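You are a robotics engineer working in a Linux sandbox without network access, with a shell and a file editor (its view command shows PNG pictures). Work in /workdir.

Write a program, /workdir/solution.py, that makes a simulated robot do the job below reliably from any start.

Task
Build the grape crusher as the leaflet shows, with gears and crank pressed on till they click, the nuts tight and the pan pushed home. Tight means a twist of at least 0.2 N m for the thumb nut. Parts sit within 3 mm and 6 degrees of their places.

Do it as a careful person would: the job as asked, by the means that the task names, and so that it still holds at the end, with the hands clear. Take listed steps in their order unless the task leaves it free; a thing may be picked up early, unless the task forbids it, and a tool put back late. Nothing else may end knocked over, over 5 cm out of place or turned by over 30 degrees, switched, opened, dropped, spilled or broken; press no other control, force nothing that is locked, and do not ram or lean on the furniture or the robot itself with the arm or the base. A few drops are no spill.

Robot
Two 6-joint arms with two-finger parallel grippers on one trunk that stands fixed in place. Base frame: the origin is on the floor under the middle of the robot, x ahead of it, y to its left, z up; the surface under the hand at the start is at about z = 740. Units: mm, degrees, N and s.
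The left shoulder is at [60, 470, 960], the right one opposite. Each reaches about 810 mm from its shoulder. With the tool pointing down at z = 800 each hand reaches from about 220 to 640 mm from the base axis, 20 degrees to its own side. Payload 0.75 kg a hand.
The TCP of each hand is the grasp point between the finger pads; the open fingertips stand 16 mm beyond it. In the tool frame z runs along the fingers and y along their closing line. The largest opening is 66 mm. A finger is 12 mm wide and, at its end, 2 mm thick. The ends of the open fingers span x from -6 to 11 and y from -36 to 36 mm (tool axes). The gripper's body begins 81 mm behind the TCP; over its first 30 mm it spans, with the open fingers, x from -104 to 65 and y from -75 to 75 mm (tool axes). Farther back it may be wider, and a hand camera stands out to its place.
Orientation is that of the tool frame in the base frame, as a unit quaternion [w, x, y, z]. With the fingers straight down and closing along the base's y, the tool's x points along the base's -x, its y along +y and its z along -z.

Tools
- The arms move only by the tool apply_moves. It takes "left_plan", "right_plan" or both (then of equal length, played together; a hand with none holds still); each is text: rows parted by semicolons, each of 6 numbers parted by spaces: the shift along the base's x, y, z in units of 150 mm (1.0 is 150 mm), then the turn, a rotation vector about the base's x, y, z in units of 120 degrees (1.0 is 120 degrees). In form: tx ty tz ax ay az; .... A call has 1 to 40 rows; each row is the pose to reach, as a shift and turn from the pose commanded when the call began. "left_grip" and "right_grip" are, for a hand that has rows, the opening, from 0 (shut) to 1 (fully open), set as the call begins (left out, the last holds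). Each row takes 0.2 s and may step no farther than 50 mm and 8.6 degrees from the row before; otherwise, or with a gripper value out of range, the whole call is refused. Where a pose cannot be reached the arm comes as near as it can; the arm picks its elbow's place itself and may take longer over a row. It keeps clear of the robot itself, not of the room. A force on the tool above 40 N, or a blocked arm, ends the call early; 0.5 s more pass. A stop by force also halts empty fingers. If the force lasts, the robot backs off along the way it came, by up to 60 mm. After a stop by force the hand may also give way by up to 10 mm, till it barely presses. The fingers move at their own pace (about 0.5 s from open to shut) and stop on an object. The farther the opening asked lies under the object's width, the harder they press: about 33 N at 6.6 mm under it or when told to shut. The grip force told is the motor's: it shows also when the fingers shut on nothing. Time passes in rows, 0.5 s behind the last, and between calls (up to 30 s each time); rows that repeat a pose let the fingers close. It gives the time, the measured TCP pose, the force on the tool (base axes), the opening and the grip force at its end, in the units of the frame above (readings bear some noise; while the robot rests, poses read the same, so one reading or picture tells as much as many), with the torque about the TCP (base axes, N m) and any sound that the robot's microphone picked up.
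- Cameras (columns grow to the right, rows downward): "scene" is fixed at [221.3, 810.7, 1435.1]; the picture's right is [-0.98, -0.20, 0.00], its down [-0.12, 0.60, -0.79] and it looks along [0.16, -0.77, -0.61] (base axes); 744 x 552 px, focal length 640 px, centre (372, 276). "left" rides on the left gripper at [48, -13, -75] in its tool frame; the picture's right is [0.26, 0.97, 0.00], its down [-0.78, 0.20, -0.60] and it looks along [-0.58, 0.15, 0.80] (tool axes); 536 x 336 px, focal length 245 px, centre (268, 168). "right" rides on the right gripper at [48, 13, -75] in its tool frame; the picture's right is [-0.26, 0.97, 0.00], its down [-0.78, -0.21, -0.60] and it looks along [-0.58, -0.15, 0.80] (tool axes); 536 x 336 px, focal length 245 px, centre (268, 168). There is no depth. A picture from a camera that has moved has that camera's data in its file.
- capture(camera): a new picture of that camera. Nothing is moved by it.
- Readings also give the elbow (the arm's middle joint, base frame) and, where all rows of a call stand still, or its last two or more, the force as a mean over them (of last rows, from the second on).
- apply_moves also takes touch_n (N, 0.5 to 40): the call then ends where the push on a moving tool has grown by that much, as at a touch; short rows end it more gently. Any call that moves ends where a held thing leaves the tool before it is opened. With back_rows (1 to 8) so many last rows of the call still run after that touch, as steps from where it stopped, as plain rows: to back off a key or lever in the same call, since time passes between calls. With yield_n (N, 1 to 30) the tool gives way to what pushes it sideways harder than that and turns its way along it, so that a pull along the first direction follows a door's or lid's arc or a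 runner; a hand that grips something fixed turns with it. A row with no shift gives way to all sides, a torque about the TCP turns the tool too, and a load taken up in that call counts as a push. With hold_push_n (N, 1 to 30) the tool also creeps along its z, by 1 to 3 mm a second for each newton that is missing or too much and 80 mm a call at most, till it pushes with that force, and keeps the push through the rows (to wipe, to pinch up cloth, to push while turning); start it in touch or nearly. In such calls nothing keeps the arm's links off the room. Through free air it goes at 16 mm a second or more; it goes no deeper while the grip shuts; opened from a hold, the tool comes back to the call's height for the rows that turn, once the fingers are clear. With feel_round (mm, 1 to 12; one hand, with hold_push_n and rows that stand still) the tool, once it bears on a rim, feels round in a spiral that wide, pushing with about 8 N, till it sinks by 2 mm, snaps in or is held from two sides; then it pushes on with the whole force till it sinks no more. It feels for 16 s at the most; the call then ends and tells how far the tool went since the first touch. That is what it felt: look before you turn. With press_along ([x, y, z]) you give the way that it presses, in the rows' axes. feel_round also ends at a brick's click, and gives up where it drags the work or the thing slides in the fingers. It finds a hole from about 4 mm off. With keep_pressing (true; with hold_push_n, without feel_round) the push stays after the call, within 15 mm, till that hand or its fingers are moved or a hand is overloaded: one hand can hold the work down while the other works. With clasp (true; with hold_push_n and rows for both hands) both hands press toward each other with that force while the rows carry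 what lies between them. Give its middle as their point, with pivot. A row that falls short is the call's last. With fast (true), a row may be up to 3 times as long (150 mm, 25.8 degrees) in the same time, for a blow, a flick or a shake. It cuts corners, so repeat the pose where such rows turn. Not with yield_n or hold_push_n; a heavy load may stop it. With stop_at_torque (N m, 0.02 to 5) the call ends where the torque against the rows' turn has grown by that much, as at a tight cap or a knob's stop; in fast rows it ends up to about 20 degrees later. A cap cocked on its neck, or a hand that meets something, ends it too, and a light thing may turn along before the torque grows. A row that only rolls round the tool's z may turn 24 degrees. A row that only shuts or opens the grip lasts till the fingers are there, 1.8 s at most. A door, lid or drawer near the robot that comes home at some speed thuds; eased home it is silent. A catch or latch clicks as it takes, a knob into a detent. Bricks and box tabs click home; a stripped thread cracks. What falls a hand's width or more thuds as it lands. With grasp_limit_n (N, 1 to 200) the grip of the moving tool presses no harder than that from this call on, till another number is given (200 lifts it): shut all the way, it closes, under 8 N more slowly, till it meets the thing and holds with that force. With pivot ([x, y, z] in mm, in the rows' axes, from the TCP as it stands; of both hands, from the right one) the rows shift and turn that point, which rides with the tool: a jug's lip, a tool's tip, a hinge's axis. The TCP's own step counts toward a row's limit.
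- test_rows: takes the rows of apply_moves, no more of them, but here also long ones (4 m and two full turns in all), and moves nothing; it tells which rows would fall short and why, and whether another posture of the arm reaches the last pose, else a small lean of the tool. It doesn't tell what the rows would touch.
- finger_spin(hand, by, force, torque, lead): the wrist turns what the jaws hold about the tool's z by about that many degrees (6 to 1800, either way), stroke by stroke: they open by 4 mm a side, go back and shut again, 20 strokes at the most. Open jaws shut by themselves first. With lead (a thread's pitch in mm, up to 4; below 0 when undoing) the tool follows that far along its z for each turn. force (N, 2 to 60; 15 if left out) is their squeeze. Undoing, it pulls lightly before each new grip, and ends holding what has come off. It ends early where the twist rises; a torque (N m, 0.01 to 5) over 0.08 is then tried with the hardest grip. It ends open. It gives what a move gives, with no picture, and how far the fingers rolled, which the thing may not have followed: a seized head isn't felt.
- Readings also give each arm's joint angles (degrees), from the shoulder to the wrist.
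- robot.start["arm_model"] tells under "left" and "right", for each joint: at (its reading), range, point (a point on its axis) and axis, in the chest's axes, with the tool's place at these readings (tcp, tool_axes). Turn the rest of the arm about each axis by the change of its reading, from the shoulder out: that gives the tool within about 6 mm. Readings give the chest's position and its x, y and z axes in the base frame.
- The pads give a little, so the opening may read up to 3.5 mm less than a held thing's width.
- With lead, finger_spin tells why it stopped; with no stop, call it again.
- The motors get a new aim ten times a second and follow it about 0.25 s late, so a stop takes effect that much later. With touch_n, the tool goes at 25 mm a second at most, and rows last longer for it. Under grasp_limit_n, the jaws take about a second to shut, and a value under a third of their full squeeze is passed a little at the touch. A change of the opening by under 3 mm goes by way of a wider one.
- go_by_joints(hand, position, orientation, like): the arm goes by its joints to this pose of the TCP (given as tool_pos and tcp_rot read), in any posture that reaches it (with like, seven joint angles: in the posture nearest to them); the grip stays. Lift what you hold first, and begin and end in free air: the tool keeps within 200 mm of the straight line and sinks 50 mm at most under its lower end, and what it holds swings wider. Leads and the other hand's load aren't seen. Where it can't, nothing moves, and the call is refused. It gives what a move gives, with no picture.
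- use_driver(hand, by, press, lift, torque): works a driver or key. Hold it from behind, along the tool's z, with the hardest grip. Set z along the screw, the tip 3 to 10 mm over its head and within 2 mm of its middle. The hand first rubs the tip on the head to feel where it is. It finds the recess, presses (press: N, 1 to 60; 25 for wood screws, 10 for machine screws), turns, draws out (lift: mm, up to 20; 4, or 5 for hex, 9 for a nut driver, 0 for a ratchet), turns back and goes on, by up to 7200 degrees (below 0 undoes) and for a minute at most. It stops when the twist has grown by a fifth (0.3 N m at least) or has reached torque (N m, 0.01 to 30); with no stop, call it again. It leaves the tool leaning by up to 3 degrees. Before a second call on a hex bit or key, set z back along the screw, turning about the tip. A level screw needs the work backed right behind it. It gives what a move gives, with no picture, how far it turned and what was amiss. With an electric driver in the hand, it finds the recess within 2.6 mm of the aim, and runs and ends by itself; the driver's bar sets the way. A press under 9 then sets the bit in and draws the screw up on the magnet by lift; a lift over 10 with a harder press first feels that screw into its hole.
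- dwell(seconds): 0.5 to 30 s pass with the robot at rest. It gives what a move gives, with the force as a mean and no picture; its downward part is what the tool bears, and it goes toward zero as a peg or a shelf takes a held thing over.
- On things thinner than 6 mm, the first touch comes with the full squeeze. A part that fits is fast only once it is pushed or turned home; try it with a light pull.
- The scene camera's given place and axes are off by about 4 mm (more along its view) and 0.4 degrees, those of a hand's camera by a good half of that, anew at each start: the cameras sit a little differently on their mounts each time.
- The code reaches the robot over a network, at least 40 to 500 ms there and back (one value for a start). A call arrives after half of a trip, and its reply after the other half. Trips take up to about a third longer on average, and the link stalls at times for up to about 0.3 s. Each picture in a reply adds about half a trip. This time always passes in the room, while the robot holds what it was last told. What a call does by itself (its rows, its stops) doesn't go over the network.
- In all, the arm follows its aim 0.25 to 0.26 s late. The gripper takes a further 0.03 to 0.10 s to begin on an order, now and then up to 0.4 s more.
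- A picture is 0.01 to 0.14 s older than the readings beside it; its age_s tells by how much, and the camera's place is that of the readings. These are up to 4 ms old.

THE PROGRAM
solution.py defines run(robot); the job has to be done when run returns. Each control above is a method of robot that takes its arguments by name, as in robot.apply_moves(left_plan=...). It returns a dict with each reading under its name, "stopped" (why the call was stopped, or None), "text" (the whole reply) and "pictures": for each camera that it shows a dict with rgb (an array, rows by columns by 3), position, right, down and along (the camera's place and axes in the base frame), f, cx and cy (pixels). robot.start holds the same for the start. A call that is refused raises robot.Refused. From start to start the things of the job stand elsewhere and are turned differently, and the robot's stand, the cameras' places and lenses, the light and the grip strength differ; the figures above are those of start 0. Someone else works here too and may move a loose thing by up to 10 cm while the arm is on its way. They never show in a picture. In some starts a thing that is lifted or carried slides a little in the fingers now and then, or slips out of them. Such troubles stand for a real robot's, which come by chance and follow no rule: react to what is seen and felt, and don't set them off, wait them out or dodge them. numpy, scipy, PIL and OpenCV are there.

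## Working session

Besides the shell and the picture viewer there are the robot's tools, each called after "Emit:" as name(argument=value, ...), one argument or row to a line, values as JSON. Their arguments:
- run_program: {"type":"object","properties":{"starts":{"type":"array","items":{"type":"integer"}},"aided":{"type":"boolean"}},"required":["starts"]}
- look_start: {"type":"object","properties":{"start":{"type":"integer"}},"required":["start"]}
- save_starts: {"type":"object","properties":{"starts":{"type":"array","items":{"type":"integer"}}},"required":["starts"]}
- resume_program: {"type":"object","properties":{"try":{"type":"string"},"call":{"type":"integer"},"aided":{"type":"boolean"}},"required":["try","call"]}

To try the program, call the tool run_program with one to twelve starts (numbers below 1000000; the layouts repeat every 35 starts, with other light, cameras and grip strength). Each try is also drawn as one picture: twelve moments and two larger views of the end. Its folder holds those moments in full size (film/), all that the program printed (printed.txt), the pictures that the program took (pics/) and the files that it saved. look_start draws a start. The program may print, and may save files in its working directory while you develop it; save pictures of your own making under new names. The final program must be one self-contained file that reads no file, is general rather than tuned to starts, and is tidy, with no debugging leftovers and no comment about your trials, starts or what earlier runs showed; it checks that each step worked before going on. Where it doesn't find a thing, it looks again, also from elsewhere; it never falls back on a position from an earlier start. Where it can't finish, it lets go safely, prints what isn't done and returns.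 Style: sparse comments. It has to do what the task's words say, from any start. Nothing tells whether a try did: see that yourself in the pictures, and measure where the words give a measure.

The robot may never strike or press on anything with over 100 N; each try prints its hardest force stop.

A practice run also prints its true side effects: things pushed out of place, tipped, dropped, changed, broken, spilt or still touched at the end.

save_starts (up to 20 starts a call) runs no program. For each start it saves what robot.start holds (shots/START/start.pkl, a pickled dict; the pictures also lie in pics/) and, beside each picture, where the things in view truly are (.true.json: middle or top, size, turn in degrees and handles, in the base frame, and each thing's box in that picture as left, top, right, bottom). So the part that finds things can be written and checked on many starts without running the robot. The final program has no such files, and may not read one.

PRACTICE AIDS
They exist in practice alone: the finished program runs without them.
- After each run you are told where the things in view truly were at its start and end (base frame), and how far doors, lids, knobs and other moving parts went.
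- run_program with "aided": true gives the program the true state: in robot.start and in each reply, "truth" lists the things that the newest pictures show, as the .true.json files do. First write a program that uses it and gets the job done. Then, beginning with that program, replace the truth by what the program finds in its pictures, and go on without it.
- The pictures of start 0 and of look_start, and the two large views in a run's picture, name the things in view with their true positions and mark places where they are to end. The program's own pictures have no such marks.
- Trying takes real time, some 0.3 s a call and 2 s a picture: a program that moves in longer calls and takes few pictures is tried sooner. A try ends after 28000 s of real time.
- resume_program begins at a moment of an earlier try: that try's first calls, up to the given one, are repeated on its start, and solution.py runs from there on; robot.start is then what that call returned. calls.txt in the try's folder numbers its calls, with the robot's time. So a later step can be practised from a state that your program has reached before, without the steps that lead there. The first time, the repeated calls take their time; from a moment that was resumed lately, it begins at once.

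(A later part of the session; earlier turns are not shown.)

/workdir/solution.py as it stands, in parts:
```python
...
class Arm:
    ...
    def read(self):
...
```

```bash
cd /workdir && cat mk.sh && wc -l src/*.py && ./mk.sh t8 && python -c "import ast;ast.parse(open('solution.py').read());print('ok')" && python -m pyflakes solution.py 2>/dev/null | head -20; ls tools; ls runs | tail -30
```

```text
#!/bin/bash
cd /workdir; cat src/[a-n]_*.py src/x_dev.py src/$1.py > solution.py; python -c "import ast;ast.parse(open('solution.py').read())"
   205 src/a_geom.py
   102 src/b_models.py
    77 src/c_kin.py
   219 src/d_view.py
    20 src/e1.py
    22 src/e2.py
   138 src/e_calib.py
   231 src/f_arm.py
   228 src/g_room.py
   156 src/h_find.py
   186 src/i_loose.py
   249 src/j_plan.py
   253 src/k_hand.py
   133 src/l_fit.py
   277 src/m_build.py
    28 src/t1.py
    30 src/t10.py
    36 src/t11.py
    19 src/t12.py
    22 src/t2.py
    28 src/t3.py
     6 src/t4.py
    30 src/t5.py
    21 src/t6.py
    16 src/t7.py
    26 src/t8.py
    28 src/t9.py
   165 src/v_core.py
   135 src/x_base.py
   100 src/x_dev.py
  3186 total
ok
b1.py
b2.py
b3.py
b4.py
b5.py
c1.py
c10.py
c11.py
c12.py
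c13.py
c14.py
c2.py
c3.py
c4.py
c5.py
c6.py
c7.py
c8.py
c9.py
crop.py
d1.py
d10.py
d11.py
d12.py
d13.py
d2.py
d3.py
d4.py
d5.py
d6.py
d7.py
d8.py
d9.py
dev.py
dev2.py
ed.py
feas.py
g1.py
grid.py
k1.py
k2.py
k3.py
lg.py
lg.sh
lg2.py
lg3.py
lg4.py
lg5.py
lg6.py
lg7.py
mont.py
o1.py
off.py
p1.py
p2.py
p3.py
p4.py
p5.py
prep.py
r1.py
sm.sh
st.sh
sv.py
truth.py
zoom.py
033_start17
033_start9
034_start0
034_start1
034_start12
034_start13
034_start14
034_start17
034_start2
034_start28
034_start32
034_start5
034_start7
034_start9
035_start9
036_start2
036_start28
037_start35
037_start36
037_start37
037_start39
037_start40
037_start41
037_start42
037_start46
037_start47
037_start48
037_start63
037_start67
038_start48
```

```bash
cd /workdir && cat src/f_arm.py src/g_room.py
```

```text
# ---------------------------------------------------------------- moving an arm

class Link:
    """The robot's controls and its latest readings."""

    def __init__(self, robot):
        self.robot, self.last, self.arms, self.clicks = robot, robot.start, {}, 0

    def call(self, name, **options):
        reply = getattr(self.robot, name)(**options)
        self.clicks += sum('click' in line or 'snap' in line for line in reply['text'].splitlines() if line.startswith('heard'))
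        if 'left_tool_pos' in reply:
            self.last = reply
            for arm in self.arms.values():
                arm.read()
        return reply


class Arm:
    """One arm. Each joint rests within a band of friction round its command; the bands are learnt as it moves."""

    def __init__(self, link, h, cal):
        self.link, self.h, self.cal = link, h, cal
        self.held, self.inside, self.bound, self.worn = None, None, None, False
        self.read()
        self.aim, self.opening = self.q.copy(), 66.0
        self.lags = np.c_[np.zeros(6), [0, 1.8, 0.9, 0.2, 0.3, 0], np.ones(6)]
        self.vague = np.tile(np.diag([0.15, 0.4, 0.15]) ** 2, (6, 1, 1))
        self.dice = np.random.default_rng(0)

    def read(self):
        r, h = self.link.last, self.h
        w, x, y, z = r[h + '_tcp_rot']
        T = pose(Rotation.from_quat([x, y, z, w]).as_matrix(), r[h + '_tool_pos'])
        q = np.delete(np.array(r[h + '_joint angles'], float), 2)
        weight = np.repeat([1 / 0.04, 1 / 0.12], 3)
        J = jacobian(h, q) * weight[:, None]
        self.q = q + np.linalg.solve(J.T @ J + np.eye(6) / 0.08 ** 2, J.T @ (gap(T, fk(h, q)) * weight))
        self.force, self.torque = np.array(r[h + '_force']), np.array(r[h + '_wrist_torque'])
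        self.width = r[h + '_gripper_width']

    @property
    def T(self):
        return self.cal.tool(self.h, self.q)

    def joints(self, T):
        return self.cal.joints(self.h, T)

    def terms(self, q, way):
        lever = leverage(self.h, q)
        band = [0.35, 0.1, 0.15, 0.13, 0.13, 0.2] + np.abs(lever) * [0, 1, 0.4, 0, 0, 0]
        return np.c_[np.ones(6), lever, -band * way]

    def band(self, q):
        """The middle and the half width of the band, as reading minus command."""
        parts = self.terms(q, -1) * self.lags
        return parts[:, 0] + parts[:, 1], np.maximum(parts[:, 2], 0.02)

    def unsure(self, by):
        self.vague[:, 0, 0] = np.minimum(self.vague[:, 0, 0] + np.square(by), np.maximum(self.vague[:, 0, 0], max(np.max(by), 0.2) ** 2))

    def set_posture(self, q):
        """Goes to these joint commands, whatever the command is now; or a little higher, if that is refused."""
        for up in (0, 15, 40, 90):
            T = within_reach(self.h, shifted(fk(self.h, q), up * Z)) if up else fk(self.h, q)
            x, y, z, w = Rotation.from_matrix(T[:3, :3]).as_quat().tolist()
            try:
                self.link.call('go_by_joints', hand=self.h, position=T[:3, 3].tolist(), orientation=[w, x, y, z], like=np.insert(q, 2, 0).tolist())
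            except self.link.robot.Refused:
                continue
            self.aim = ik(self.h, T) if up else q.copy()
            return
        self.aim = self.q.copy()

    def send(self, aims, grip=None, free=True, **options):
        """Plays joint commands as rows; returns why it stopped early, or None."""
        before = self.q
        if grip is not None:
            options[self.h + '_grip'], self.opening = float(np.clip(grip / 66, 0, 1)), grip
        rest = list(aims)
        while rest:
            start = fk(self.h, self.aim)
            rows = np.array(list(itertools.takewhile(lambda d: norm(d[:3]) < 160, (gap(fk(self.h, q), start) for q in rest[:40]))))
            options[self.h + '_plan'] = '; '.join(' '.join('%.6f' % v for v in np.r_[d[3:] / 150, d[:3] / 120]) for d in rows)
            reply = self.link.call('apply_moves', **options)
            self.aim, rest = rest[len(rows) - 1].copy(), rest[len(rows):]
            self.unsure(0.04 + 0.001 * min(norm(rows[-1, 3:]), 100) + (norm(rows[-1, :3]) > 1e-4) * np.array([0.05, 0.08, 0.15, 0.2, 0.2, 0.2]))
            if reply['stopped']:
                self.aim = self.q.copy()
                self.unsure(0.8)
                return reply['stopped']
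            if 'out of reach' in reply['text']:
                self.set_posture(self.q)
                return 'out of reach'
        if free:
            self.learn(before, aims)
        return None

    def learn(self, before, aims):
        """Corrects the bands by where the joints came to rest."""
        middle, half = self.band(self.q)
        q, way, last = before, np.zeros(6), aims[-1]
        for aim in aims:
            new = np.clip(q, aim + middle - half, aim + middle + half)
            dragged = np.abs(new - q) > 0.01
            q, way, last = new, np.where(dragged, np.sign(new - q), way), np.where(dragged, aim, last)
        went = self.q - before
        moving = np.abs(went) > 0.11
        way = np.where((way == 0) & moving, np.sign(went), way)
        for j, f in enumerate(self.terms(self.q, way)):
            surprise = self.q[j] - last[j] - f @ self.lags[j]
            if way[j] and (moving[j] or surprise * way[j] < 0):
                gain = self.vague[j] @ f / (f @ self.vague[j] @ f + 0.1 ** 2)
                self.lags[j] += gain * surprise
                self.vague[j] -= np.outer(gain, f @ self.vague[j])

    def rows(self, marks, step):
        """Cuts a path through joint commands into rows of at most step mm."""
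        out, last = [], self.aim
        for q in marks:
            size = np.abs(q - last).max()
            probe = [fk(self.h, last + (q - last) * t) for t in np.linspace(0, 1, 2 + int(size / 15))]
            gaps = np.array([gap(a, b) for a, b in zip(probe[1:], probe)]) * (len(probe) - 1)
            turn, shift = np.linalg.norm(gaps.reshape(-1, 2, 3), axis=2).max(0)
            n = max(1, math.ceil(max(shift / step, turn / 8, size / 14)))
            out += [last + (q - last) * (i + 1) / n for i in range(n)]
            last = q
        return out

    def follow(self, path, step=45.0, force=0 * Z, first=(), **options):
        """Moves the joints through the path, each command leading its joint across the band and by a force to push with."""
        last, marks = self.q, list(first)
        for n, q in enumerate(path):
            way, size = np.clip((q - last) / 0.05, -1, 1), np.abs(q - last).max()
            shares = ([0.4 / size] if n == 0 and size > 1 else []) + [1 - d / size for d in (2.5, 0.6) if n == len(path) - 1 and size > 2 * d]
            for share in shares + [1]:
                via = last + (q - last) * share
                middle, half = self.band(via)
                marks.append(via - middle + half * way + self.lead(via, force))
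            last = q
        return self.send(self.rows(marks, step), **options)

    def line(self, T, pace=10.0, start=None):
        """The joints along the straight way to T."""
        start = self.T if start is None else start
        d = gap(T, start)
        n = max(1, math.ceil(max(norm(d[3:]) / pace, norm(d[:3]) / (pace / 2))))
        path = [self.joints(moved(start, d * i / n)) for i in range(n + 1)]
        if np.abs(np.diff(path, axis=0)).max() > 60:
            raise Trouble('the wrist would have to flip')
        return path[1:]

    def shift(self, to, point=(0, 0, 0), along=Z, pace=3.0, start=None, **options):
        """Brings a point of the tool straight to a place by rows without a turn, which the arm follows best.

        Each row is the one that misses least over draws of the bands; a miss along one way counts less."""
        q = self.q if start is None else start
        first = self.cal.tool(self.h, q)
        origin, command, aim, aims = put(first, point), fk(self.h, self.aim), self.aim, []
        draws = self.lags + np.einsum('jab,njb->nja', np.linalg.cholesky(self.vague), self.dice.normal(size=(16, 6, 3)))
        low, high = ((self.terms(q, way) * draws).sum(2) for way in (1, -1))
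        low, high, Q = np.minimum(low, q - aim + 0.03), np.maximum(high, q - aim - 0.03), np.tile(q, (16, 1))
        W = np.diag([0.3] * 3 + [1.0] * 3)
        W[3:, 3:] -= 0.65 * np.outer(along, along)
        n = max(1, math.ceil(norm(to - origin) / pace))
        for i in range(n):
            T, J, K = self.cal.tool(self.h, q), jacobian(self.h, q), np.linalg.inv(jacobian(self.h, aim))[:, 3:]
            J[3:] += np.cross(J[:3].T, T[:3, :3] @ point).T * math.pi / 180
            need = np.r_[gap(first, T)[:3], origin + (to - origin) * (i + 1) / n - put(T, point)]
            best = need[3:]
            for size in (9, 4, 1.5, 0.6, 0.2):
                U = best + self.dice.normal(size=(300, 3)) * size * (np.arange(300) > 0)[:, None]
                A = (aim + U @ K.T)[:, None]
                miss = ((np.clip(Q, A + low, A + high) - q) @ J.T - need) @ W
                best = U[((miss ** 2).sum(2).mean(1) + 0.0005 * ((U - need[3:]) ** 2).sum(1)).argmin()]
            m = max(1, math.ceil(norm(best) / (pace + 2)))
            aims += [ik(self.h, shifted(command, best * (k + 1) / m)) for k in range(m)]
            command, aim = shifted(command, best), aims[-1]
            if not np.isfinite(aim).all():
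                raise Trouble('a pose is out of reach')
            Q = np.clip(Q, aim + low, aim + high)
            q = Q.mean(0)
        self.meant = q
        return self.send(aims, **options)

    def settle(self, T, point, within, along, tries, askew=1.3):
        """Corrects in small steps till a point of the tool is where the pose T has it, less exactly along one way."""
        for n in range(tries):
            miss, turned = put(T, point) - put(self.T, point), n == 0 and norm(gap(T, self.T)[:3]) > askew
            if norm(miss - 0.7 * along * (miss @ along)) < within and not turned:
                return
            if self.follow([self.joints(T)]) if turned else self.shift(put(T, point), point, along):
                return

    def slide(self, T, point, way, within=0.7, reach=8.0):
        """Moves along a way to a pose, most gently at first, till the tool is there or is held up; returns what is left."""
        def left():
            return (put(T, point) - put(self.T, point)) @ way

        start = left()
        for _ in range(2):
            if left() > max(start - 4, within):
                self.shift(put(T, point) - way * max(start - 6, 0), point, way, free=False)
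        if left() > start - 4:
            return left()
        before = np.inf
        while within < left() < before - 1.2:
            before = left()
            if self.follow(self.line(shifted(T, way * min(reach - before, 2.5))), 10, free=False):
                break
        return left()

    def lead(self, q, force, point=TIP):
        """How far the commands must be ahead of the joints for a point of the tool to push with a force."""
        T, axes, points = chain(self.h, q)
        return np.cross(axes, put(T, point) - points) @ force / 1000 / STIFFNESS

    def push(self, force, point, way, rest=3, **options):
        """Leans with a force on what a point of the tool touches, ready to follow it along a way."""
        middle, half = self.band(self.q)
        rate = np.linalg.solve(jacobian(self.h, self.q), np.r_[0, 0, 0, way])
        aim = self.q - middle + half * np.clip(rate / 0.02, -1, 1) + self.lead(self.q, force, point)
        return self.send(self.rows([aim], 10) + [aim] * rest, free=False, **options)

    def relax(self, grip=None):
        return self.send(self.rows([self.q - self.band(self.q)[0]], 20), grip, free=False)

    def grip(self, width, rows=1, **options):
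        return self.send([self.aim] * rows, grip=width, free=False, **options)


# ---------------------------------------------------------------- the work place

def hand_shapes(h):
    blade = FINGER.solids[0].copy()
    blade[:4] = [(x, y, 16) for x in (9.5, -4) for y in (0, 2)]
    body = [box(-18, 18, -75, 75, -98, -73), box(-36, 26, -28, 28, -130, -79), box(-36, 36, -36, 36, -235, -125),
            prism([(-104, -88), (-62, -100), (-20, -115), (-20, -140), (-108, -122)], 1, -23, 23),
            put(nominal_mount(h), box(-9, 9, -9, 9, -19, -1))]
    return Shape([blade] + FINGER.solids[1:], 3), Shape(body, 7)


HANDS = {h: hand_shapes(h) for h in SIDE}
TRUNK = Shape([box(-300, 195, -610, 610, 740, 858)] + [cyl(2, shoulder(h) * [1, 1, 0], r, 840, z, 12) for h in SIDE for r, z in ((115, 860), (88, 1030))], 60)
WALL, EDGE = -645.0, -250.0  # the room's wall and the table's near edge, from the frame
PARKED = np.array([-12, -42, 130, 0, 85, 0.0])
ON_BOARDS = {'short roller': ('roller board', at(0, 0, 36)), 'long roller': ('roller board', at(0, -70, 36)),
             'yellow gear': ('roller board', at(42.5, -136.1, 55.3)), 'red gear': ('roller board', at(42.5, -200.1, 55.3)),
             'crank': ('hopper board', at(12.6, 0, 80.5))}


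class Thing:
    """Something on the table; its pose is kept relative to a fixture if it has an anchor."""

    def __init__(self, cal, kind, shape, local, anchor=None, state='fixed'):
        self.cal, self.kind, self.shape, self.local, self.anchor, self.state = cal, kind, shape, local, anchor, state
        self.way, self.sure, self.failures = 25 * Z, False, 0

    @property
    def T(self):
        return self.cal.fixture(self.anchor) @ self.local if self.anchor else self.local

    def put_at(self, T, anchor=None):
        self.anchor, self.local = anchor, inv(self.cal.fixture(anchor)) @ T if anchor else T


def leaning(azimuth, tilt, roll):
    """The tool's axes when it points down, tilted toward an azimuth."""
    return rot(rot(Z, azimuth) @ -Y, tilt) @ rot(Z, azimuth + roll) @ DOWN


class Bench:
    """What stands where, and how the hands get about and look."""

    def __init__(self, robot):
        self.link, self.cal, self.things, self.wall = Link(robot), Calibration(), [], -600.0
        self.frame, self.views, self.models, self.wood = None, [], {}, {}
        self.lost_at, self.stocked, self.bumped, self.shunned = np.array([450, 0, TABLE]), False, False, []
        self.arms = self.link.arms = {h: Arm(self.link, h, self.cal) for h in SIDE}

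    def add(self, kind, shape, local, anchor=None, state='fixed'):
        self.things.append(Thing(self.cal, kind, shape, local, anchor, state))
        return self.things[-1]

    def around(self, *skip):
        return [(t.shape, t.T) for t in self.things if t.state != 'held' and t not in skip]

    def ground(self, P):
        """The height of the table or the board under each point."""
        z = np.full(np.shape(P)[:-1], TABLE)
        for t in self.things:
            if t.kind.endswith('board'):
                Q = put(inv(t.T), P)[..., :2]
                z[((Q > t.shape.low[:2]) & (Q < t.shape.high[:2])).all(-1)] = TABLE + 10.5
        return z

    def gap_to(self, shape, T, others, enough, floor=TABLE):
        low = put(T, shape.V).min(0)
        enough = min(enough, low[2] - floor, low[1] - self.wall)
        return apart_all(shape, T, others + [(TRUNK, np.eye(4))] * bool(low[0] < 240), enough)

    def room(self, h, T, width, others, enough=8.0):
        """The free space round a hand; its body needs more of it than its fingers."""
        finger, body = HANDS[h]
        enough = self.gap_to(body, T, others, enough + 4) - 4
        for L in jaws(width):
            enough = self.gap_to(finger, T @ L, others, enough, TABLE - 2)
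        return enough

    def hand_parts(self, h, T, width):
        finger, body = HANDS[h]
        return [(body, T)] + [(finger, T @ L) for L in jaws(width)]

    def park(self, arm):
        arm.bound = None
        if np.abs(arm.q - PARKED).max() > 8:
            self.route(arm, PARKED)

    def travel(self, arm, goal, opening=None):
        """Parks the other arm, then goes to a pose."""
        self.park(self.other(arm))
        arm.bound = goal
        self.route(arm, arm.joints(goal), opening)

    def distaste(self, h, T):
        """A price for tool poses like those that have led to trouble."""
        price = np.zeros(T.shape[:-2])
        for U in (U for hand, U in self.shunned if hand == h):
            turn = 3 - (T[..., :3, :3] * U[:3, :3]).sum((-2, -1))
            price += 3 * np.exp(-turn / 0.04) * (np.linalg.norm(T[..., :3, 3] - U[:3, 3], axis=-1) < 75)
        return price

    def other(self, arm):
        return next(a for a in self.arms.values() if a is not arm)

    def in_way_of(self, arm):
        """The other hand and what it holds."""
        mate = self.other(arm)
        return self.hand_parts(mate.h, mate.T, mate.width) + ([(mate.held.shape, mate.T @ mate.hold)] if mate.held else [])

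    def route(self, arm, goal, opening=None):
        """Goes to joint angles by a way that is clear of everything known."""
        def room(q):
            T = self.cal.tool(arm.h, q)
            free = self.room(arm.h, T, max(arm.width, opening or 0), others, 41 if self.bumped else 16) if chain(arm.h, q)[2][2, 1] > self.wall + 50 else -99
            return T[:3, 3], self.gap_to(arm.held.shape, T @ arm.hold, others, free) if arm.held else free

        def lifts(q):
            T, found = self.cal.tool(arm.h, q), [[]]
            home, back = unit((shoulder(arm.h) - T[:3, 3]) * [1, 1, 0]), -T[:3, 2]
            for d in (60 * back, 50 * Z, 60 * Z + 50 * back, 120 * Z, 130 * Z + 50 * back, 210 * Z + 40 * back, 30 * Z - 45 * X, 90 * Z - 50 * X,
                      100 * Z + 60 * home, 80 * Z + 70 * Y):
                via = self.cal.roughly(arm.h, shifted(T, d))
                if np.isfinite(strain(via)) and np.abs(via - q).max() < 70:
                    found.append([via])
            return found

        def clear(a, b, wanted, slope):
            key = id(a), id(b), wanted
            if key not in known:
                n = 2 + int(np.abs(b - a).max() / 2.5)
                rooms = (room(a + (b - a) * (k + 1) / n) for k in sorted(range(n), key=lambda k: (k + 1) % 4))
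                known[key] = all(free >= min(wanted, *(r - 1.5 + slope * norm(p - end) for end, r in ends)) for p, free in rooms)
            return known[key]

        others, known = self.around() + self.in_way_of(arm), {}
        ends, (waist, *_, roll) = [room(arm.q), room(goal)], (arm.q + goal) / 2
        high, *inward = np.array([[w, -25, 95, 0, 80, r] for w, r in ((waist, roll), (30, arm.q[5]), (30, goal[5]))])
        routes = [[arm.q] + a + middle + b + [goal] for a, b, middle in itertools.product(lifts(arm.q), lifts(goal), ([], [high], inward))]
        routes.sort(key=lambda r: np.abs(np.diff(r, axis=0) * [1, 1, 1, 0.5, 0.5, 0.3]).max(1).sum() + 3 * len(r))
        for wanted, slope, step in [(40, 0.4, 25)] * self.bumped + [(15, 0.2, 30 if arm.held else 45), (12, 0.06, 20), (7, 0.02, 15), (1, 0, 10)]:
            for marks in routes:
                legs = list(zip(marks, marks[1:]))
                if all(clear(a, b, wanted, slope) for a, b in legs[-1:] + legs[:-1]):
                    stop = arm.follow(marks[1:], step, grip=opening)
                    if stop:
                        self.bumped |= 'force' in stop or 'blocked' in stop
                        raise Trouble('the %s arm was stopped on its way: %s' % (arm.h, stop))
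                    return
        raise Trouble('the %s arm finds no free way' % arm.h)

    # ------------------------------------------------------------ looking

    def view_of(self, arm, picture):
        view = View(picture)
        view.hand, view.q, view.T = arm.h, arm.q.copy(), self.cal.camera(arm.h, arm.q)
        view.set_fingers(arm.T, arm.width)
        return view

    def snap(self, arm, calibrate=True):
        view = self.view_of(arm, self.link.call('capture', camera=arm.h)['pictures'][arm.h])
        if calibrate and not arm.held:
            self.calibrate(view)
        return view

    def refresh(self, *views):
        for view in views:
            view.place(self.cal.camera(view.hand, view.q))

    def calibrate(self, view, names=tuple(FIXTURES)):
        """Fits the fixtures that a view shows, and learns from them."""
        taken = False
        for thing in self.things:
            if thing.kind in names:
                self.refresh(view)
                T, doubt = self.cal.expect(view, thing.kind)
                others = self.around(thing)
                sight = Sight(view, thing.shape, T, others)
                if len(sight.i) > 40 and sight.lines(T)[3].sum() > 250:
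                    slack = spread(0.12, 0.3) if thing.kind == 'frame' else spread(0.4, 1.5)
                    fit = locate(view, thing.shape, T, doubt, others, slack)
                    if not (fit.support > 0.6 and fit.strain < 30) and self.stocked and fit.size > 900:
                        wide = locate(view, thing.shape, T, doubt + spread([0, 0, 3], [15, 15, 0]), others, slack)
                        if wide.support > max(0.72, fit.support + 0.1 * (fit.strain < 30)) and wide.strain < 20:
                            self.cal.loosen(thing.kind, 15, 3)
                            fit = wide
                    if fit.support > 0.6 and fit.strain < 30:
                        self.cal.add(view, thing.kind, fit)
                        taken = True
        self.refresh(view)
        return taken

    def viewpoints(self, h, point, distance):
        """Tool poses that show a point over the fingertips, with their joints and what they cost."""
        x, y, _ = point - shoulder(h)
        outward = math.degrees(math.atan2(y, x))
        R = [leaning(outward + a, tilt, roll) for tilt in (0, 18, 34, 50) for a in ((-70, -35, 0, 35, 70) if tilt else (0,))
             for roll in range(-135, 181, 45)]
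        spot = self.cal.mount(h)[:3, 3] + unit([-0.29, -0.06 * SIDE[h], 1]) * distance
        T = np.array([pose(r, point - r @ spot) for r in R])
        q = self.cal.roughly(h, T)
        return T, q, strain(q) + self.distaste(h, T) + np.abs((q - self.arms[h].q) * [1, 1, 1, 0.6, 0.6, 0.5]).max(1) / 90

    def look_at(self, point, distance, arms=None, unlike=(), skip=(), slope=55, size=12):
        """Takes a picture of a point, from another side than the views that it shall be unlike."""
        others, options = self.around(*skip), []
        rim = point + np.array([[0, 0, 0], [1, 0, 0], [-1, 0, 0], [0, 1, 0], [0, -1, 0]]) * size
        for arm, farther in itertools.product(arms or self.arms.values(), range(4)):
            for T, q, cost in zip(*self.viewpoints(arm.h, point, distance + 55 * farther)):
                if np.isfinite(cost):
                    eye = put(T, self.cal.mount(arm.h)[:3, 3])
                    cost += 1.5 * farther + ((angle(point - eye, -Z) - 90 + slope) / 25) ** 2
                    cost += sum(3 * max(1 - angle(point - eye, point - v.eye) / 40, 0) for v in unlike)
                    options.append((cost, arm, T, eye))
        best = None
        for cost, arm, T, eye in sorted(options, key=lambda o: o[0]):
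            if best and cost > best[0]:
                break
            if self.room(arm.h, T, 66, self.around(), 20) > 14:
                cost += 6 * np.any([shape.hides(put(inv(U), eye), put(inv(U), rim)) for shape, U in others] or [[False]], 0).mean()
                if not best or cost < best[0]:
                    best = cost, arm, T
        if not best:
            raise Trouble('no hand can look at a place')
        _, arm, T = best
        self.travel(arm, T, None if arm.held else 66)
        return self.snap(arm)
```

```bash
cd /workdir && cat src/h_find.py src/i_loose.py
```

```text
# ---------------------------------------------------------------- finding things

CELLS = np.array([(x, y, TABLE + 12) for x in range(260, 780, 25) for y in range(-660, 530, 25) if math.hypot(x - 60, abs(y) - 470) < 750])
GRID = np.stack(np.mgrid[240:860:3, -700:620:3], -1).astype(float)


def footprints(votes, half, yaws, rim, count):
    """The scores and poses of the rectangles on the grid that hold the most votes against a rim round them."""
    n = int((norm(half) + rim) / 3) + 1
    best, heading, found = np.full(votes.shape, -9.0), np.zeros(votes.shape), []
    for yaw in yaws:
        out = (np.abs(np.stack(np.mgrid[-n:n + 1, -n:n + 1] * 3.0, -1) @ rot(Z, yaw)[:2, :2]) - half).max(2)
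        inside, outside = out < 0, (out > rim / 3) & (out < rim)
        score = cv2.filter2D(votes, -1, inside / inside.sum() - outside / max(outside.sum(), 1), borderType=cv2.BORDER_CONSTANT)
        best, heading = np.maximum(score, best), np.where(score > best, yaw, heading)
    for _ in range(count):
        k = np.unravel_index(best.argmax(), best.shape)
        found.append((best[k], pose(rot(Z, heading[k]), [*GRID[k], TABLE])))
        best[(np.abs((GRID - GRID[k]) @ found[-1][1][:2, :2]) < half + 7).all(2)] = -9
    return found


class Finder(Bench):
    """Finds the fixtures and the loose parts."""

    def begin(self):
        self.cal.reset()
        self.things, self.views = [], []
        for arm in self.arms.values():
            self.models[arm.h] = self.snap(arm)
            fit_fingers(self.models[arm.h], self.cal, arm.width)
            arm.set_posture(arm.q)
        self.find_frame()
        self.find_leaflet()
        self.survey(self.views)
        self.find_boards()

    def find_frame(self):
        for h, y in (('left', -20), ('right', -80), ('left', 150), ('right', -250)):
            view = self.look_at(np.array([480, y, TABLE + 50]), 380, [self.arms[h]], slope=35)
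            r, g, b = np.moveaxis(view.img, 2, 0)
            pixels = np.stack(np.meshgrid(np.arange(view.w), np.arange(view.h)), -1)
            green = (g > 1.15 * r + 3) & (g > 1.1 * b + 3) & view.free & (view.on_plane(pixels, TABLE + 50)[..., 0] < 700)
            n, labels, stats, middles = cv2.connectedComponentsWithStats(cv2.morphologyEx(green.astype(np.uint8), cv2.MORPH_CLOSE, disc(2)))
            if n < 2 or stats[1:, 4].max() < 2500:
                continue
            middle = view.on_plane(middles[1 + stats[1:, 4].argmax()], TABLE + 50)
            T = at(middle[0], middle[1], TABLE)
            for _ in range(4):
                T = shifted(T, middle - view.on_plane(pixels[view.cover([(FRAME, T)]) & view.free].mean(0), TABLE + 50))
            self.cal.base['frame'] = T
            self.frame = self.add('frame', FRAME, np.eye(4), 'frame')
            if self.calibrate(view):
                break
            self.things.remove(self.frame)
        else:
            raise Trouble('the frame is not found')
        self.wall = self.frame.T[1, 3] + WALL
        self.leaflet = self.add('leaflet', LEAFLET, at(170, 0, 0), 'frame')
        self.views.append(view)
        for arm in sorted(self.arms.values(), key=lambda a: a.h != h):
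            views = [view] if arm.h == h else []
            while len(views) < 3:
                views.append(self.look_at(put(self.frame.T, [0, 0, 80]), 360 - 55 * len(views), [arm], views, [self.frame]))
                self.views.append(views[-1])

    def survey(self, views):
        """Takes pictures till the whole table has been in sight."""
        need = np.ones(len(CELLS))
        for view in views:
            need[self.shown(view)] *= 0.3
        for arm in sorted(self.arms.values(), key=lambda a: -np.abs(a.q - PARKED).max()):
            mine = CELLS[:, 1] * SIDE[arm.h] < self.frame.T[1, 3] * SIDE[arm.h] + 40
            points = CELLS[mine][arm.dice.permutation(mine.sum())[:30]]
            T, q = (np.concatenate(a) for a in zip(*(self.viewpoints(arm.h, p, 330)[:2] for p in points)))
            keep = np.isfinite(strain(q)) & (T[:, 2, 3] > TABLE + 190)
            T, q = T[keep], q[keep]
            model = self.models[arm.h]
            eyes = T @ self.cal.mount(arm.h)
            sees = np.array([self.shown(model, E, False) for E in eyes])
            for _ in range(9):
                effort = 1.5 + strain(q) + np.abs((q - arm.q) * [1, 1, 1, 0.6, 0.6, 0.5]).max(1) / 60
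                top = [k for k in np.argsort(-(sees @ (need * mine)) / effort)[:30] if self.room(arm.h, T[k], 66, self.around(), 30) > 25]
                for k in top:
                    sees[k] = self.shown(model, eyes[k])
                k = max(top, key=lambda k: sees[k] @ (need * mine) / effort[k], default=None)
                if k is None or sees[k] @ (need * mine) < 6:
                    break
                self.travel(arm, T[k], None if arm.held else 66)
                views.append(self.snap(arm))
                need[self.shown(views[-1])] *= 0.1
                sees[k] = False
        return views

    def shown(self, view, eye=None, hiding=True):
        """Which cells of the table a view shows well, or would show from another place."""
        eye = view.T if eye is None else eye
        Q = put(inv(eye), CELLS)
        far = np.linalg.norm(Q, axis=1)
        ok = view.clear(view.pixel(Q * [1.06, 1.1, 1])) & view.clear(view.pixel(Q)) & (Q[:, 2] > 50) & (Q[:, 2] < 390) & (eye[2, 3] - TABLE > 0.5 * far)
        for shape, T in self.around() if hiding else ():
            ok[ok] = ~shape.hides(put(inv(T), eye[:3, 3]), put(inv(T), CELLS[ok] + Z * 6))
        return ok

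    def mosaic(self, views, z, hidden, paint):
        """The table from above at a height, from what paint makes of each view; it fades to zero where it was not seen."""
        total, colour = np.zeros(GRID.shape[:2]), 0
        for view in views:
            Q = put(inv(view.T), np.dstack([GRID, z + 0 * total]))
            uv, far = view.pixel(Q), np.linalg.norm(Q, axis=2)
            weight = view.clear(uv, view.free & ~view.cover(hidden, 2)) * (Q[..., 2] > 50) * ((view.eye[2] - TABLE) / far) ** 3 * (300 / far) ** 2
            colour += view.sample(uv, paint(view).astype(np.float32)) * weight
            total += weight
        return colour / (total + 0.02)

    @lru_cache(4)
    def tints(self, view):
        """Lightness, blueness and purpleness against the table's wood."""
        if view.hand not in self.wood:
            seen = np.vstack([v.sample(v.project(CELLS[None, self.shown(v)]))[0] for v in self.views if v.hand == view.hand and self.shown(v).any()])
            r, g, b = seen.T
            seen = seen[(r > 1.2 * b) & (r > 1.08 * g) & (2.2 * b > g)]
            self.wood[view.hand] = np.median(seen[seen[:, 1] > np.percentile(seen[:, 1], 55)], 0)
        r, g, b = np.moveaxis(np.log((view.img + 6) / (self.wood[view.hand] + 6)), 2, 0)
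        return g, b - r, r + b - 2 * g

    def find_leaflet(self):
        others, T, doubt = self.around(self.leaflet), self.frame.T @ at(198, 0, 0), spread([0.3, 0.3, 3], [20, 30, 2])
        views = sorted(self.views, key=lambda v: -Sight(v, LEAFLET, T, others).share)[:3]
        guesses = [locate(v, LEAFLET, T @ pose(rot(Z, a)), doubt, others).T for v in views for a in (-5, 0, 5)]
        fit = max((Fit(LEAFLET, views, U, doubt, (5, 4, 3, 2, 1.4, 1), others) for U in guesses), key=lambda f: f.support)
        if fit.support > 0.6:
            self.leaflet.put_at(fit.T, 'frame')

    def find_boards(self):
        def brown(view):
            _, blue, purple = self.tints(view)
            return np.clip((purple - 0.13) / 0.07, -1, 1) * (blue < 0.22) * (purple > -0.25)

        votes = self.mosaic(self.views, TABLE + 10, self.around(), brown)
        for name, side in (('roller board', -1), ('hopper board', 1)):
            shape = FIXTURES[name]
            mine = (GRID[..., 1] - self.frame.T[1, 3]) * side > 0
            score, T = footprints(votes * mine, (shape.high - shape.mid)[:2], range(-16, 17), 0, 1)[0]
            if score < 0.3:
                raise Trouble('the %s is not found' % name)
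            self.cal.base[name] = T @ at(*-shape.mid[:2], 0)
            self.add(name, shape, np.eye(4), name)
        for kind, (board, local) in ON_BOARDS.items():
            thing = self.add(kind, SHAPES[kind], local, board, 'loose')
            thing.way = 28 * Z if kind.endswith('roller') else 2 * Z - 26 * thing.T[:3, 0]
        for view in sorted(self.views, key=lambda v: -v.eye[2]):
            self.calibrate(view, ('roller board', 'hopper board'))
        self.refresh(*self.views)


# ---------------------------------------------------------------- the loose parts

ROLLERS, GEARS = ('short roller', 'long roller'), ('yellow gear', 'red gear')
COUNT = {**dict.fromkeys(SHAPES, 1), 'bar': 2, 'nut': 4, 'block': 4}
ALIKE = [(k,) for k in SHAPES if k not in ('nut', 'block')] + [('nut', 'block')]
NEAR = {**dict.fromkeys(SHAPES, 190), 'hopper': 270, 'pan': 240, 'bar': 225, 'nut': 150, 'block': 150}
SIDES_UP = {'hopper': [(Z, 180)], 'pan': [(Z, 360)], 'bar': [(Z, 180), (-Z, 180), (X, 360)],
            'block': [(Z, 180), (-Z, 180), (X, 360), (Y, 360)], 'nut': [(Z, 1), (-Z, 1), (X, 360), (unit([-5, 0, 6.4]), 360)],
            'crank': [(unit([-9, 0, 1]), 360), (unit([0, 25, 1]), 360), (unit([0, -25, 1]), 360)],
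            **dict.fromkeys(ROLLERS, [(Z, 360)]), **dict.fromkeys(GEARS, [(-X, 30), (unit([0, 0.268, 1]), 360)])}
OUTLINE = {**dict.fromkeys(SHAPES, 400), 'hopper': 1000, 'pan': 650, 'bar': 820, 'block': 190, 'nut': 140, 'crank': 260}
FOOT = {'hopper': ((57, 90), 30), 'pan': ((50, 45), 30), 'bar': ((7, 88), 14), 'nut': ((11, 11), 18), 'crank': ((16, 16), 30),
        **dict.fromkeys(ROLLERS, ((40, 20), 20)), **dict.fromkeys(GEARS, ((17, 17), 24))}
ENDS = {'pan': Shape([box(-73.6, -51, -8, 8, -7, 7)], 2), **{k: Shape(SHAPES[k].solids[2:], 2) for k in ROLLERS}}


def ramp(v, a, b):
    return np.clip((v - a) / (b - a), 0, 1)


def likeness(kind, light, blue, purple):
    """How much a colour is like that of a kind of part."""
    if kind in ('nut', 'yellow gear'):
        return ramp(purple, -0.1, -0.35)
    if kind == 'red gear':
        return ramp(purple, 0.7, 1.1)
    if kind == 'block':
        return ramp(blue, 0.1, 0.3) * ramp(light, -0.9, -0.5)
    if kind == 'bar':
        return ramp(blue, 0.05, 0.25) * ramp(light, -0.3, -0.7)
    return ramp(blue, 0.08, 0.25)


def odd_turns(kind, R):
    """How a part may be turned that leans on something; a bar rolls about its length."""
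    if kind == 'bar':
        return [rot(Z, a) @ R @ rot(Y, b) for a in (-2, 0, 2) for b in range(0, 360, 12)]
    n = 220 if kind == 'nut' else 110
    z, a = 1 - (2 * np.arange(n) + 1) / n, np.arange(n) * 2.39996
    ups = np.c_[np.sqrt(1 - z * z) * np.cos(a), np.sqrt(1 - z * z) * np.sin(a), z]
    return [onto(X if kind in GEARS else Z, up) @ rot(Z, a) for up in ups for a in range(0, {'block': 180, 'crank': 360}.get(kind, 1), 20)]


class Seeker(Finder):
    """Finds the loose parts and how they lie."""

    def laid(self, shape, R, place):
        """The pose of a shape let down on what is under a place."""
        T = pose(R, np.r_[place[:2], 0] - R @ shape.mid)
        P = put(T, shape.dots)
        return shifted(T, Z * (self.ground(P) - P[:, 2]).max())

    def merit(self, kind, fit):
        """How well a fit's edges and colours agree with its views."""
        inside, outside = [[0]], [[0]]
        for sight in fit.sights:
            view = sight.view
            if len(sight.i) > 8:
                mask = view.cover([(sight.shape, fit.T)]).astype(np.uint8)
                like = likeness(kind, *self.tints(view))
                inside.append(like[(mask > 0) & view.free])
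                outside.append(like[(cv2.dilate(mask, disc(5)) > cv2.dilate(mask, disc(1))) & view.free])
        usual = sum(OUTLINE[kind] * s.view.f / norm(s.view.eye - fit.T[:3, 3]) * s.share for s in fit.sights) + 20
        fit.colour = np.concatenate(inside).mean() - np.concatenate(outside).mean()
        P = put(fit.T, SHAPES[kind].dots)
        afloat = abs((P[:, 2] - self.ground(P)).min())
        return (fit.support - 0.4) * math.sqrt(fit.size / usual) + 0.3 * fit.colour - 0.015 * np.clip(afloat - 2, 0, 8)

    def headed(self, fit, others):
        """The fit or the one turned end for end, whichever has the handle or the shaft's tip in sight; its clue tells how clearly."""
        shape, views = SHAPES[fit.kind], [s.view for s in fit.sights]
        turned = Fit(shape, views, fit.T @ pose(rot(Z, 180)), spread(1, 1), others=others)
        turned.kind, turned.merit = fit.kind, self.merit(fit.kind, turned)
        clues = [[Sight(v, ENDS[fit.kind], T, others + [(shape, T)]) for v in views] for T in (fit.T, turned.T)]
        clue = sum(sign * s.share * (s.terms(T, 1.4)[2] - 0.45) for sign, T, sights in zip((1, -1), (fit.T, turned.T), clues) for s in sights)
        fit = fit if clue > 0 else turned
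        fit.clue = abs(clue)
        return fit

    def lying(self, kind, views, place, others, reach=9, yaws=None, keep=6, thorough=True):
        """Fits a part that lies near a place; yaws is a footprint's heading, if that is known."""
        shape, guesses = SHAPES[kind], []
        for up, period in SIDES_UP[kind]:
            headings = np.arange(0, period, 15 if shape.radius < 30 else 6)
            if yaws is not None:
                headings = [yaws + a + b for a in range(0, period, 180) for b in (-3, 0, 3)]
            guesses += [self.laid(shape, rot(Z, a) @ onto(up, Z), place) for a in headings]
        fit = self.best(kind, views, guesses, reach, others, keep)
        level = np.ptp(self.ground(fit.T[:3, 3] + ring(2, 0, shape.radius + 4))) == 0
        if thorough and (shape.radius < 45 or kind == 'bar') and fit.support > 0.35 and (fit.support < 0.7 or not level):
            other = self.best(kind, views, [self.laid(shape, R, fit.T[:3, 3]) for R in odd_turns(kind, fit.T[:3, :3])], 9, others, 16)
            fit = other if other.merit > fit.merit + 0.02 else fit
        return self.headed(fit, others) if kind in ENDS else fit

    def best(self, kind, views, guesses, reach, others, keep):
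        shape = SHAPES[kind]
        scale = np.mean([v.f / norm(v.eye - guesses[0][:3, 3]) for v in views])
        blur = 3 if shape.radius > 30 else 2 if scale > 1.2 else 1
        steps = np.arange(-reach, reach + 0.1, reach / math.ceil(reach * scale / blur / 1.3))
        guesses = rank(shape, views, guesses, lattice(steps, steps, [-6, -3, 0, 3]), blur, others)[:keep]
        sigmas = (5, 4, 3, 2.4, 2, 1.4, 1, 0.8, 0.8) if blur == 3 else (2.4, 2, 1.4, 1.4, 1, 1, 0.8, 0.8, 0.8)
        fits = [Fit(shape, views, T, spread([5, 4, 5] if kind == 'bar' else 10, 4, T[:3, :3]), sigmas, others) for T in guesses]
        for fit in fits:
            fit.kind, fit.merit, fit.clue = kind, self.merit(kind, fit), 1
        return max(fits, key=lambda f: f.merit)

    def spot(self, kinds, views, count):
        """The likeliest parts of some kinds in some views, among what no known thing explains."""
        def paint(view):
            like = np.max([likeness(k, *self.tints(view)) for k in kinds], 0)
            return like if len(kinds) == 1 else 0.6 * like + 0.5 * cv2.GaussianBlur(view.edge_power()[0], (0, 0), 1.5)

        def cloth(view):
            _, blue, purple = self.tints(view)
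            return (blue > 0.6) | (purple < -0.25)

        kind, others, z = kinds[0], self.around(), self.ground(np.dstack([GRID, GRID[..., 0]])) + 10
        hidden = [(t.shape, t.T) for t in self.things if t.state != 'held' and not t.kind.endswith('board')]
        votes = self.mosaic(views, z, hidden, paint) * (GRID[..., 0] > self.frame.T[0, 3] + EDGE) * (GRID[..., 1] > self.wall)
        if len(kinds) > 1:
            patches = cv2.morphologyEx((self.mosaic(views, z, hidden, cloth) > 0.35).astype(np.uint8), cv2.MORPH_CLOSE, disc(7))
            votes *= 1 - 0.8 * cv2.dilate(cv2.erode(patches, disc(8)), disc(18))
        half, rim = FOOT[kind]
        yaws, fits = [0] if half[0] == half[1] else range(0, 180, 3 if kind == 'bar' else 10), []
        for score, T in footprints(votes, np.array(half), yaws, rim, count):
            T = self.laid(SHAPES[kind], T[:3, :3], T[:3, 3])
            clear = {v: Sight(v, SHAPES[kind], T, others).share * (v.eye[2] - TABLE) / norm(v.eye - T[:3, 3]) ** 2 for v in views}
            good = [v for v in sorted(views, key=lambda v: -clear[v])[:3] if clear[v] > 0.4 * max(clear.values())]
            if score > 0.12 and good:
                reach, yaw = 7 if kind == 'nut' else 30 if kind == 'pan' else 24, rvec(T[:3, :3])[2] if kind == 'bar' else None
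                fit = max((self.lying(k, good, put(T, SHAPES[kind].mid), others, reach, yaw, 4, False) for k in kinds), key=lambda f: f.merit)
                fits.append((fit.merit + 0.4 * score, fit))
        return [fit for _, fit in sorted(fits, key=lambda f: -f[0])]

    def inspect(self, kinds, T, thing=None):
        """Takes two close looks at a place and fits the part that lies there, if one does."""
        shape, views = SHAPES[kinds[0]], []
        middle = put(T, shape.mid)
        for _ in range(2):
            views.append(self.look_at(middle, NEAR[kinds[0]], None, views, [thing], 60, min(shape.radius, 45)))
        self.refresh(*views)
        reach = 12 if shape.radius < 30 else 36 if 'bar' in kinds else 24
        fit = max((self.lying(k, views, middle, self.around(thing), reach) for k in kinds), key=lambda f: f.merit)
        if (fit.merit < 0.5 or fit.clue < 0.25) and fit.support > 0.5:
            views.append(self.look_at(put(fit.T, shape.mid), NEAR[kinds[0]], None, views, [thing], 45, min(shape.radius, 45)))
            fit = max((self.lying(k, views, put(fit.T, shape.mid), self.around(thing), reach) for k in kinds), key=lambda f: f.merit)
        return fit if fit.merit > (0.3 if fit.kind == 'bar' else 0.42) and fit.support > 0.55 else None

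    def missing(self, kinds):
        return [k for k in kinds for _ in range(COUNT[k] - sum(t.kind == k for t in self.things))]

    def gather(self, views):
        """Adds the missing parts that these views show; a doubtful one gets a closer look."""
        def known(fit):
            return any(t.kind in COUNT and norm(t.T[:3, 3] - fit.T[:3, 3]) < 16 for t in self.things if t.state != 'held')

        for kinds in ALIKE:
            for fit in self.spot(kinds, views, 2 * len(self.missing(kinds)) + 4) if self.missing(kinds) else ():
                if self.missing(kinds) and fit.merit > 0.1 and not known(fit):
                    if fit.merit < 0.5 or fit.kind not in self.missing(kinds):
                        fit = self.inspect(kinds, fit.T)
                    if fit and fit.kind in self.missing(kinds) and not known(fit):
                        self.add(fit.kind, SHAPES[fit.kind], fit.T, None, 'loose')

    def recover(self, place):
        """Looks for missing parts round a place, then all over the table."""
        place, views = np.r_[place[:2], TABLE + 10], []
        for attempt in range(5):
            if not self.missing(COUNT):
                return
            if attempt < 3:
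                views.append(self.look_at(place, 330, None, views, (), 68, 70))
            self.gather(views if attempt < 3 else self.survey([]))
        if self.missing(COUNT):
            raise Trouble('not found: ' + ', '.join(self.missing(COUNT)))

    def take_stock(self):
        self.begin()
        self.gather(self.views)
        for _ in range(2):
            if self.missing(COUNT):
                self.gather(self.survey([]))
        self.leaflet.put_at(self.leaflet.T)
        self.stocked, self.views = True, []
```

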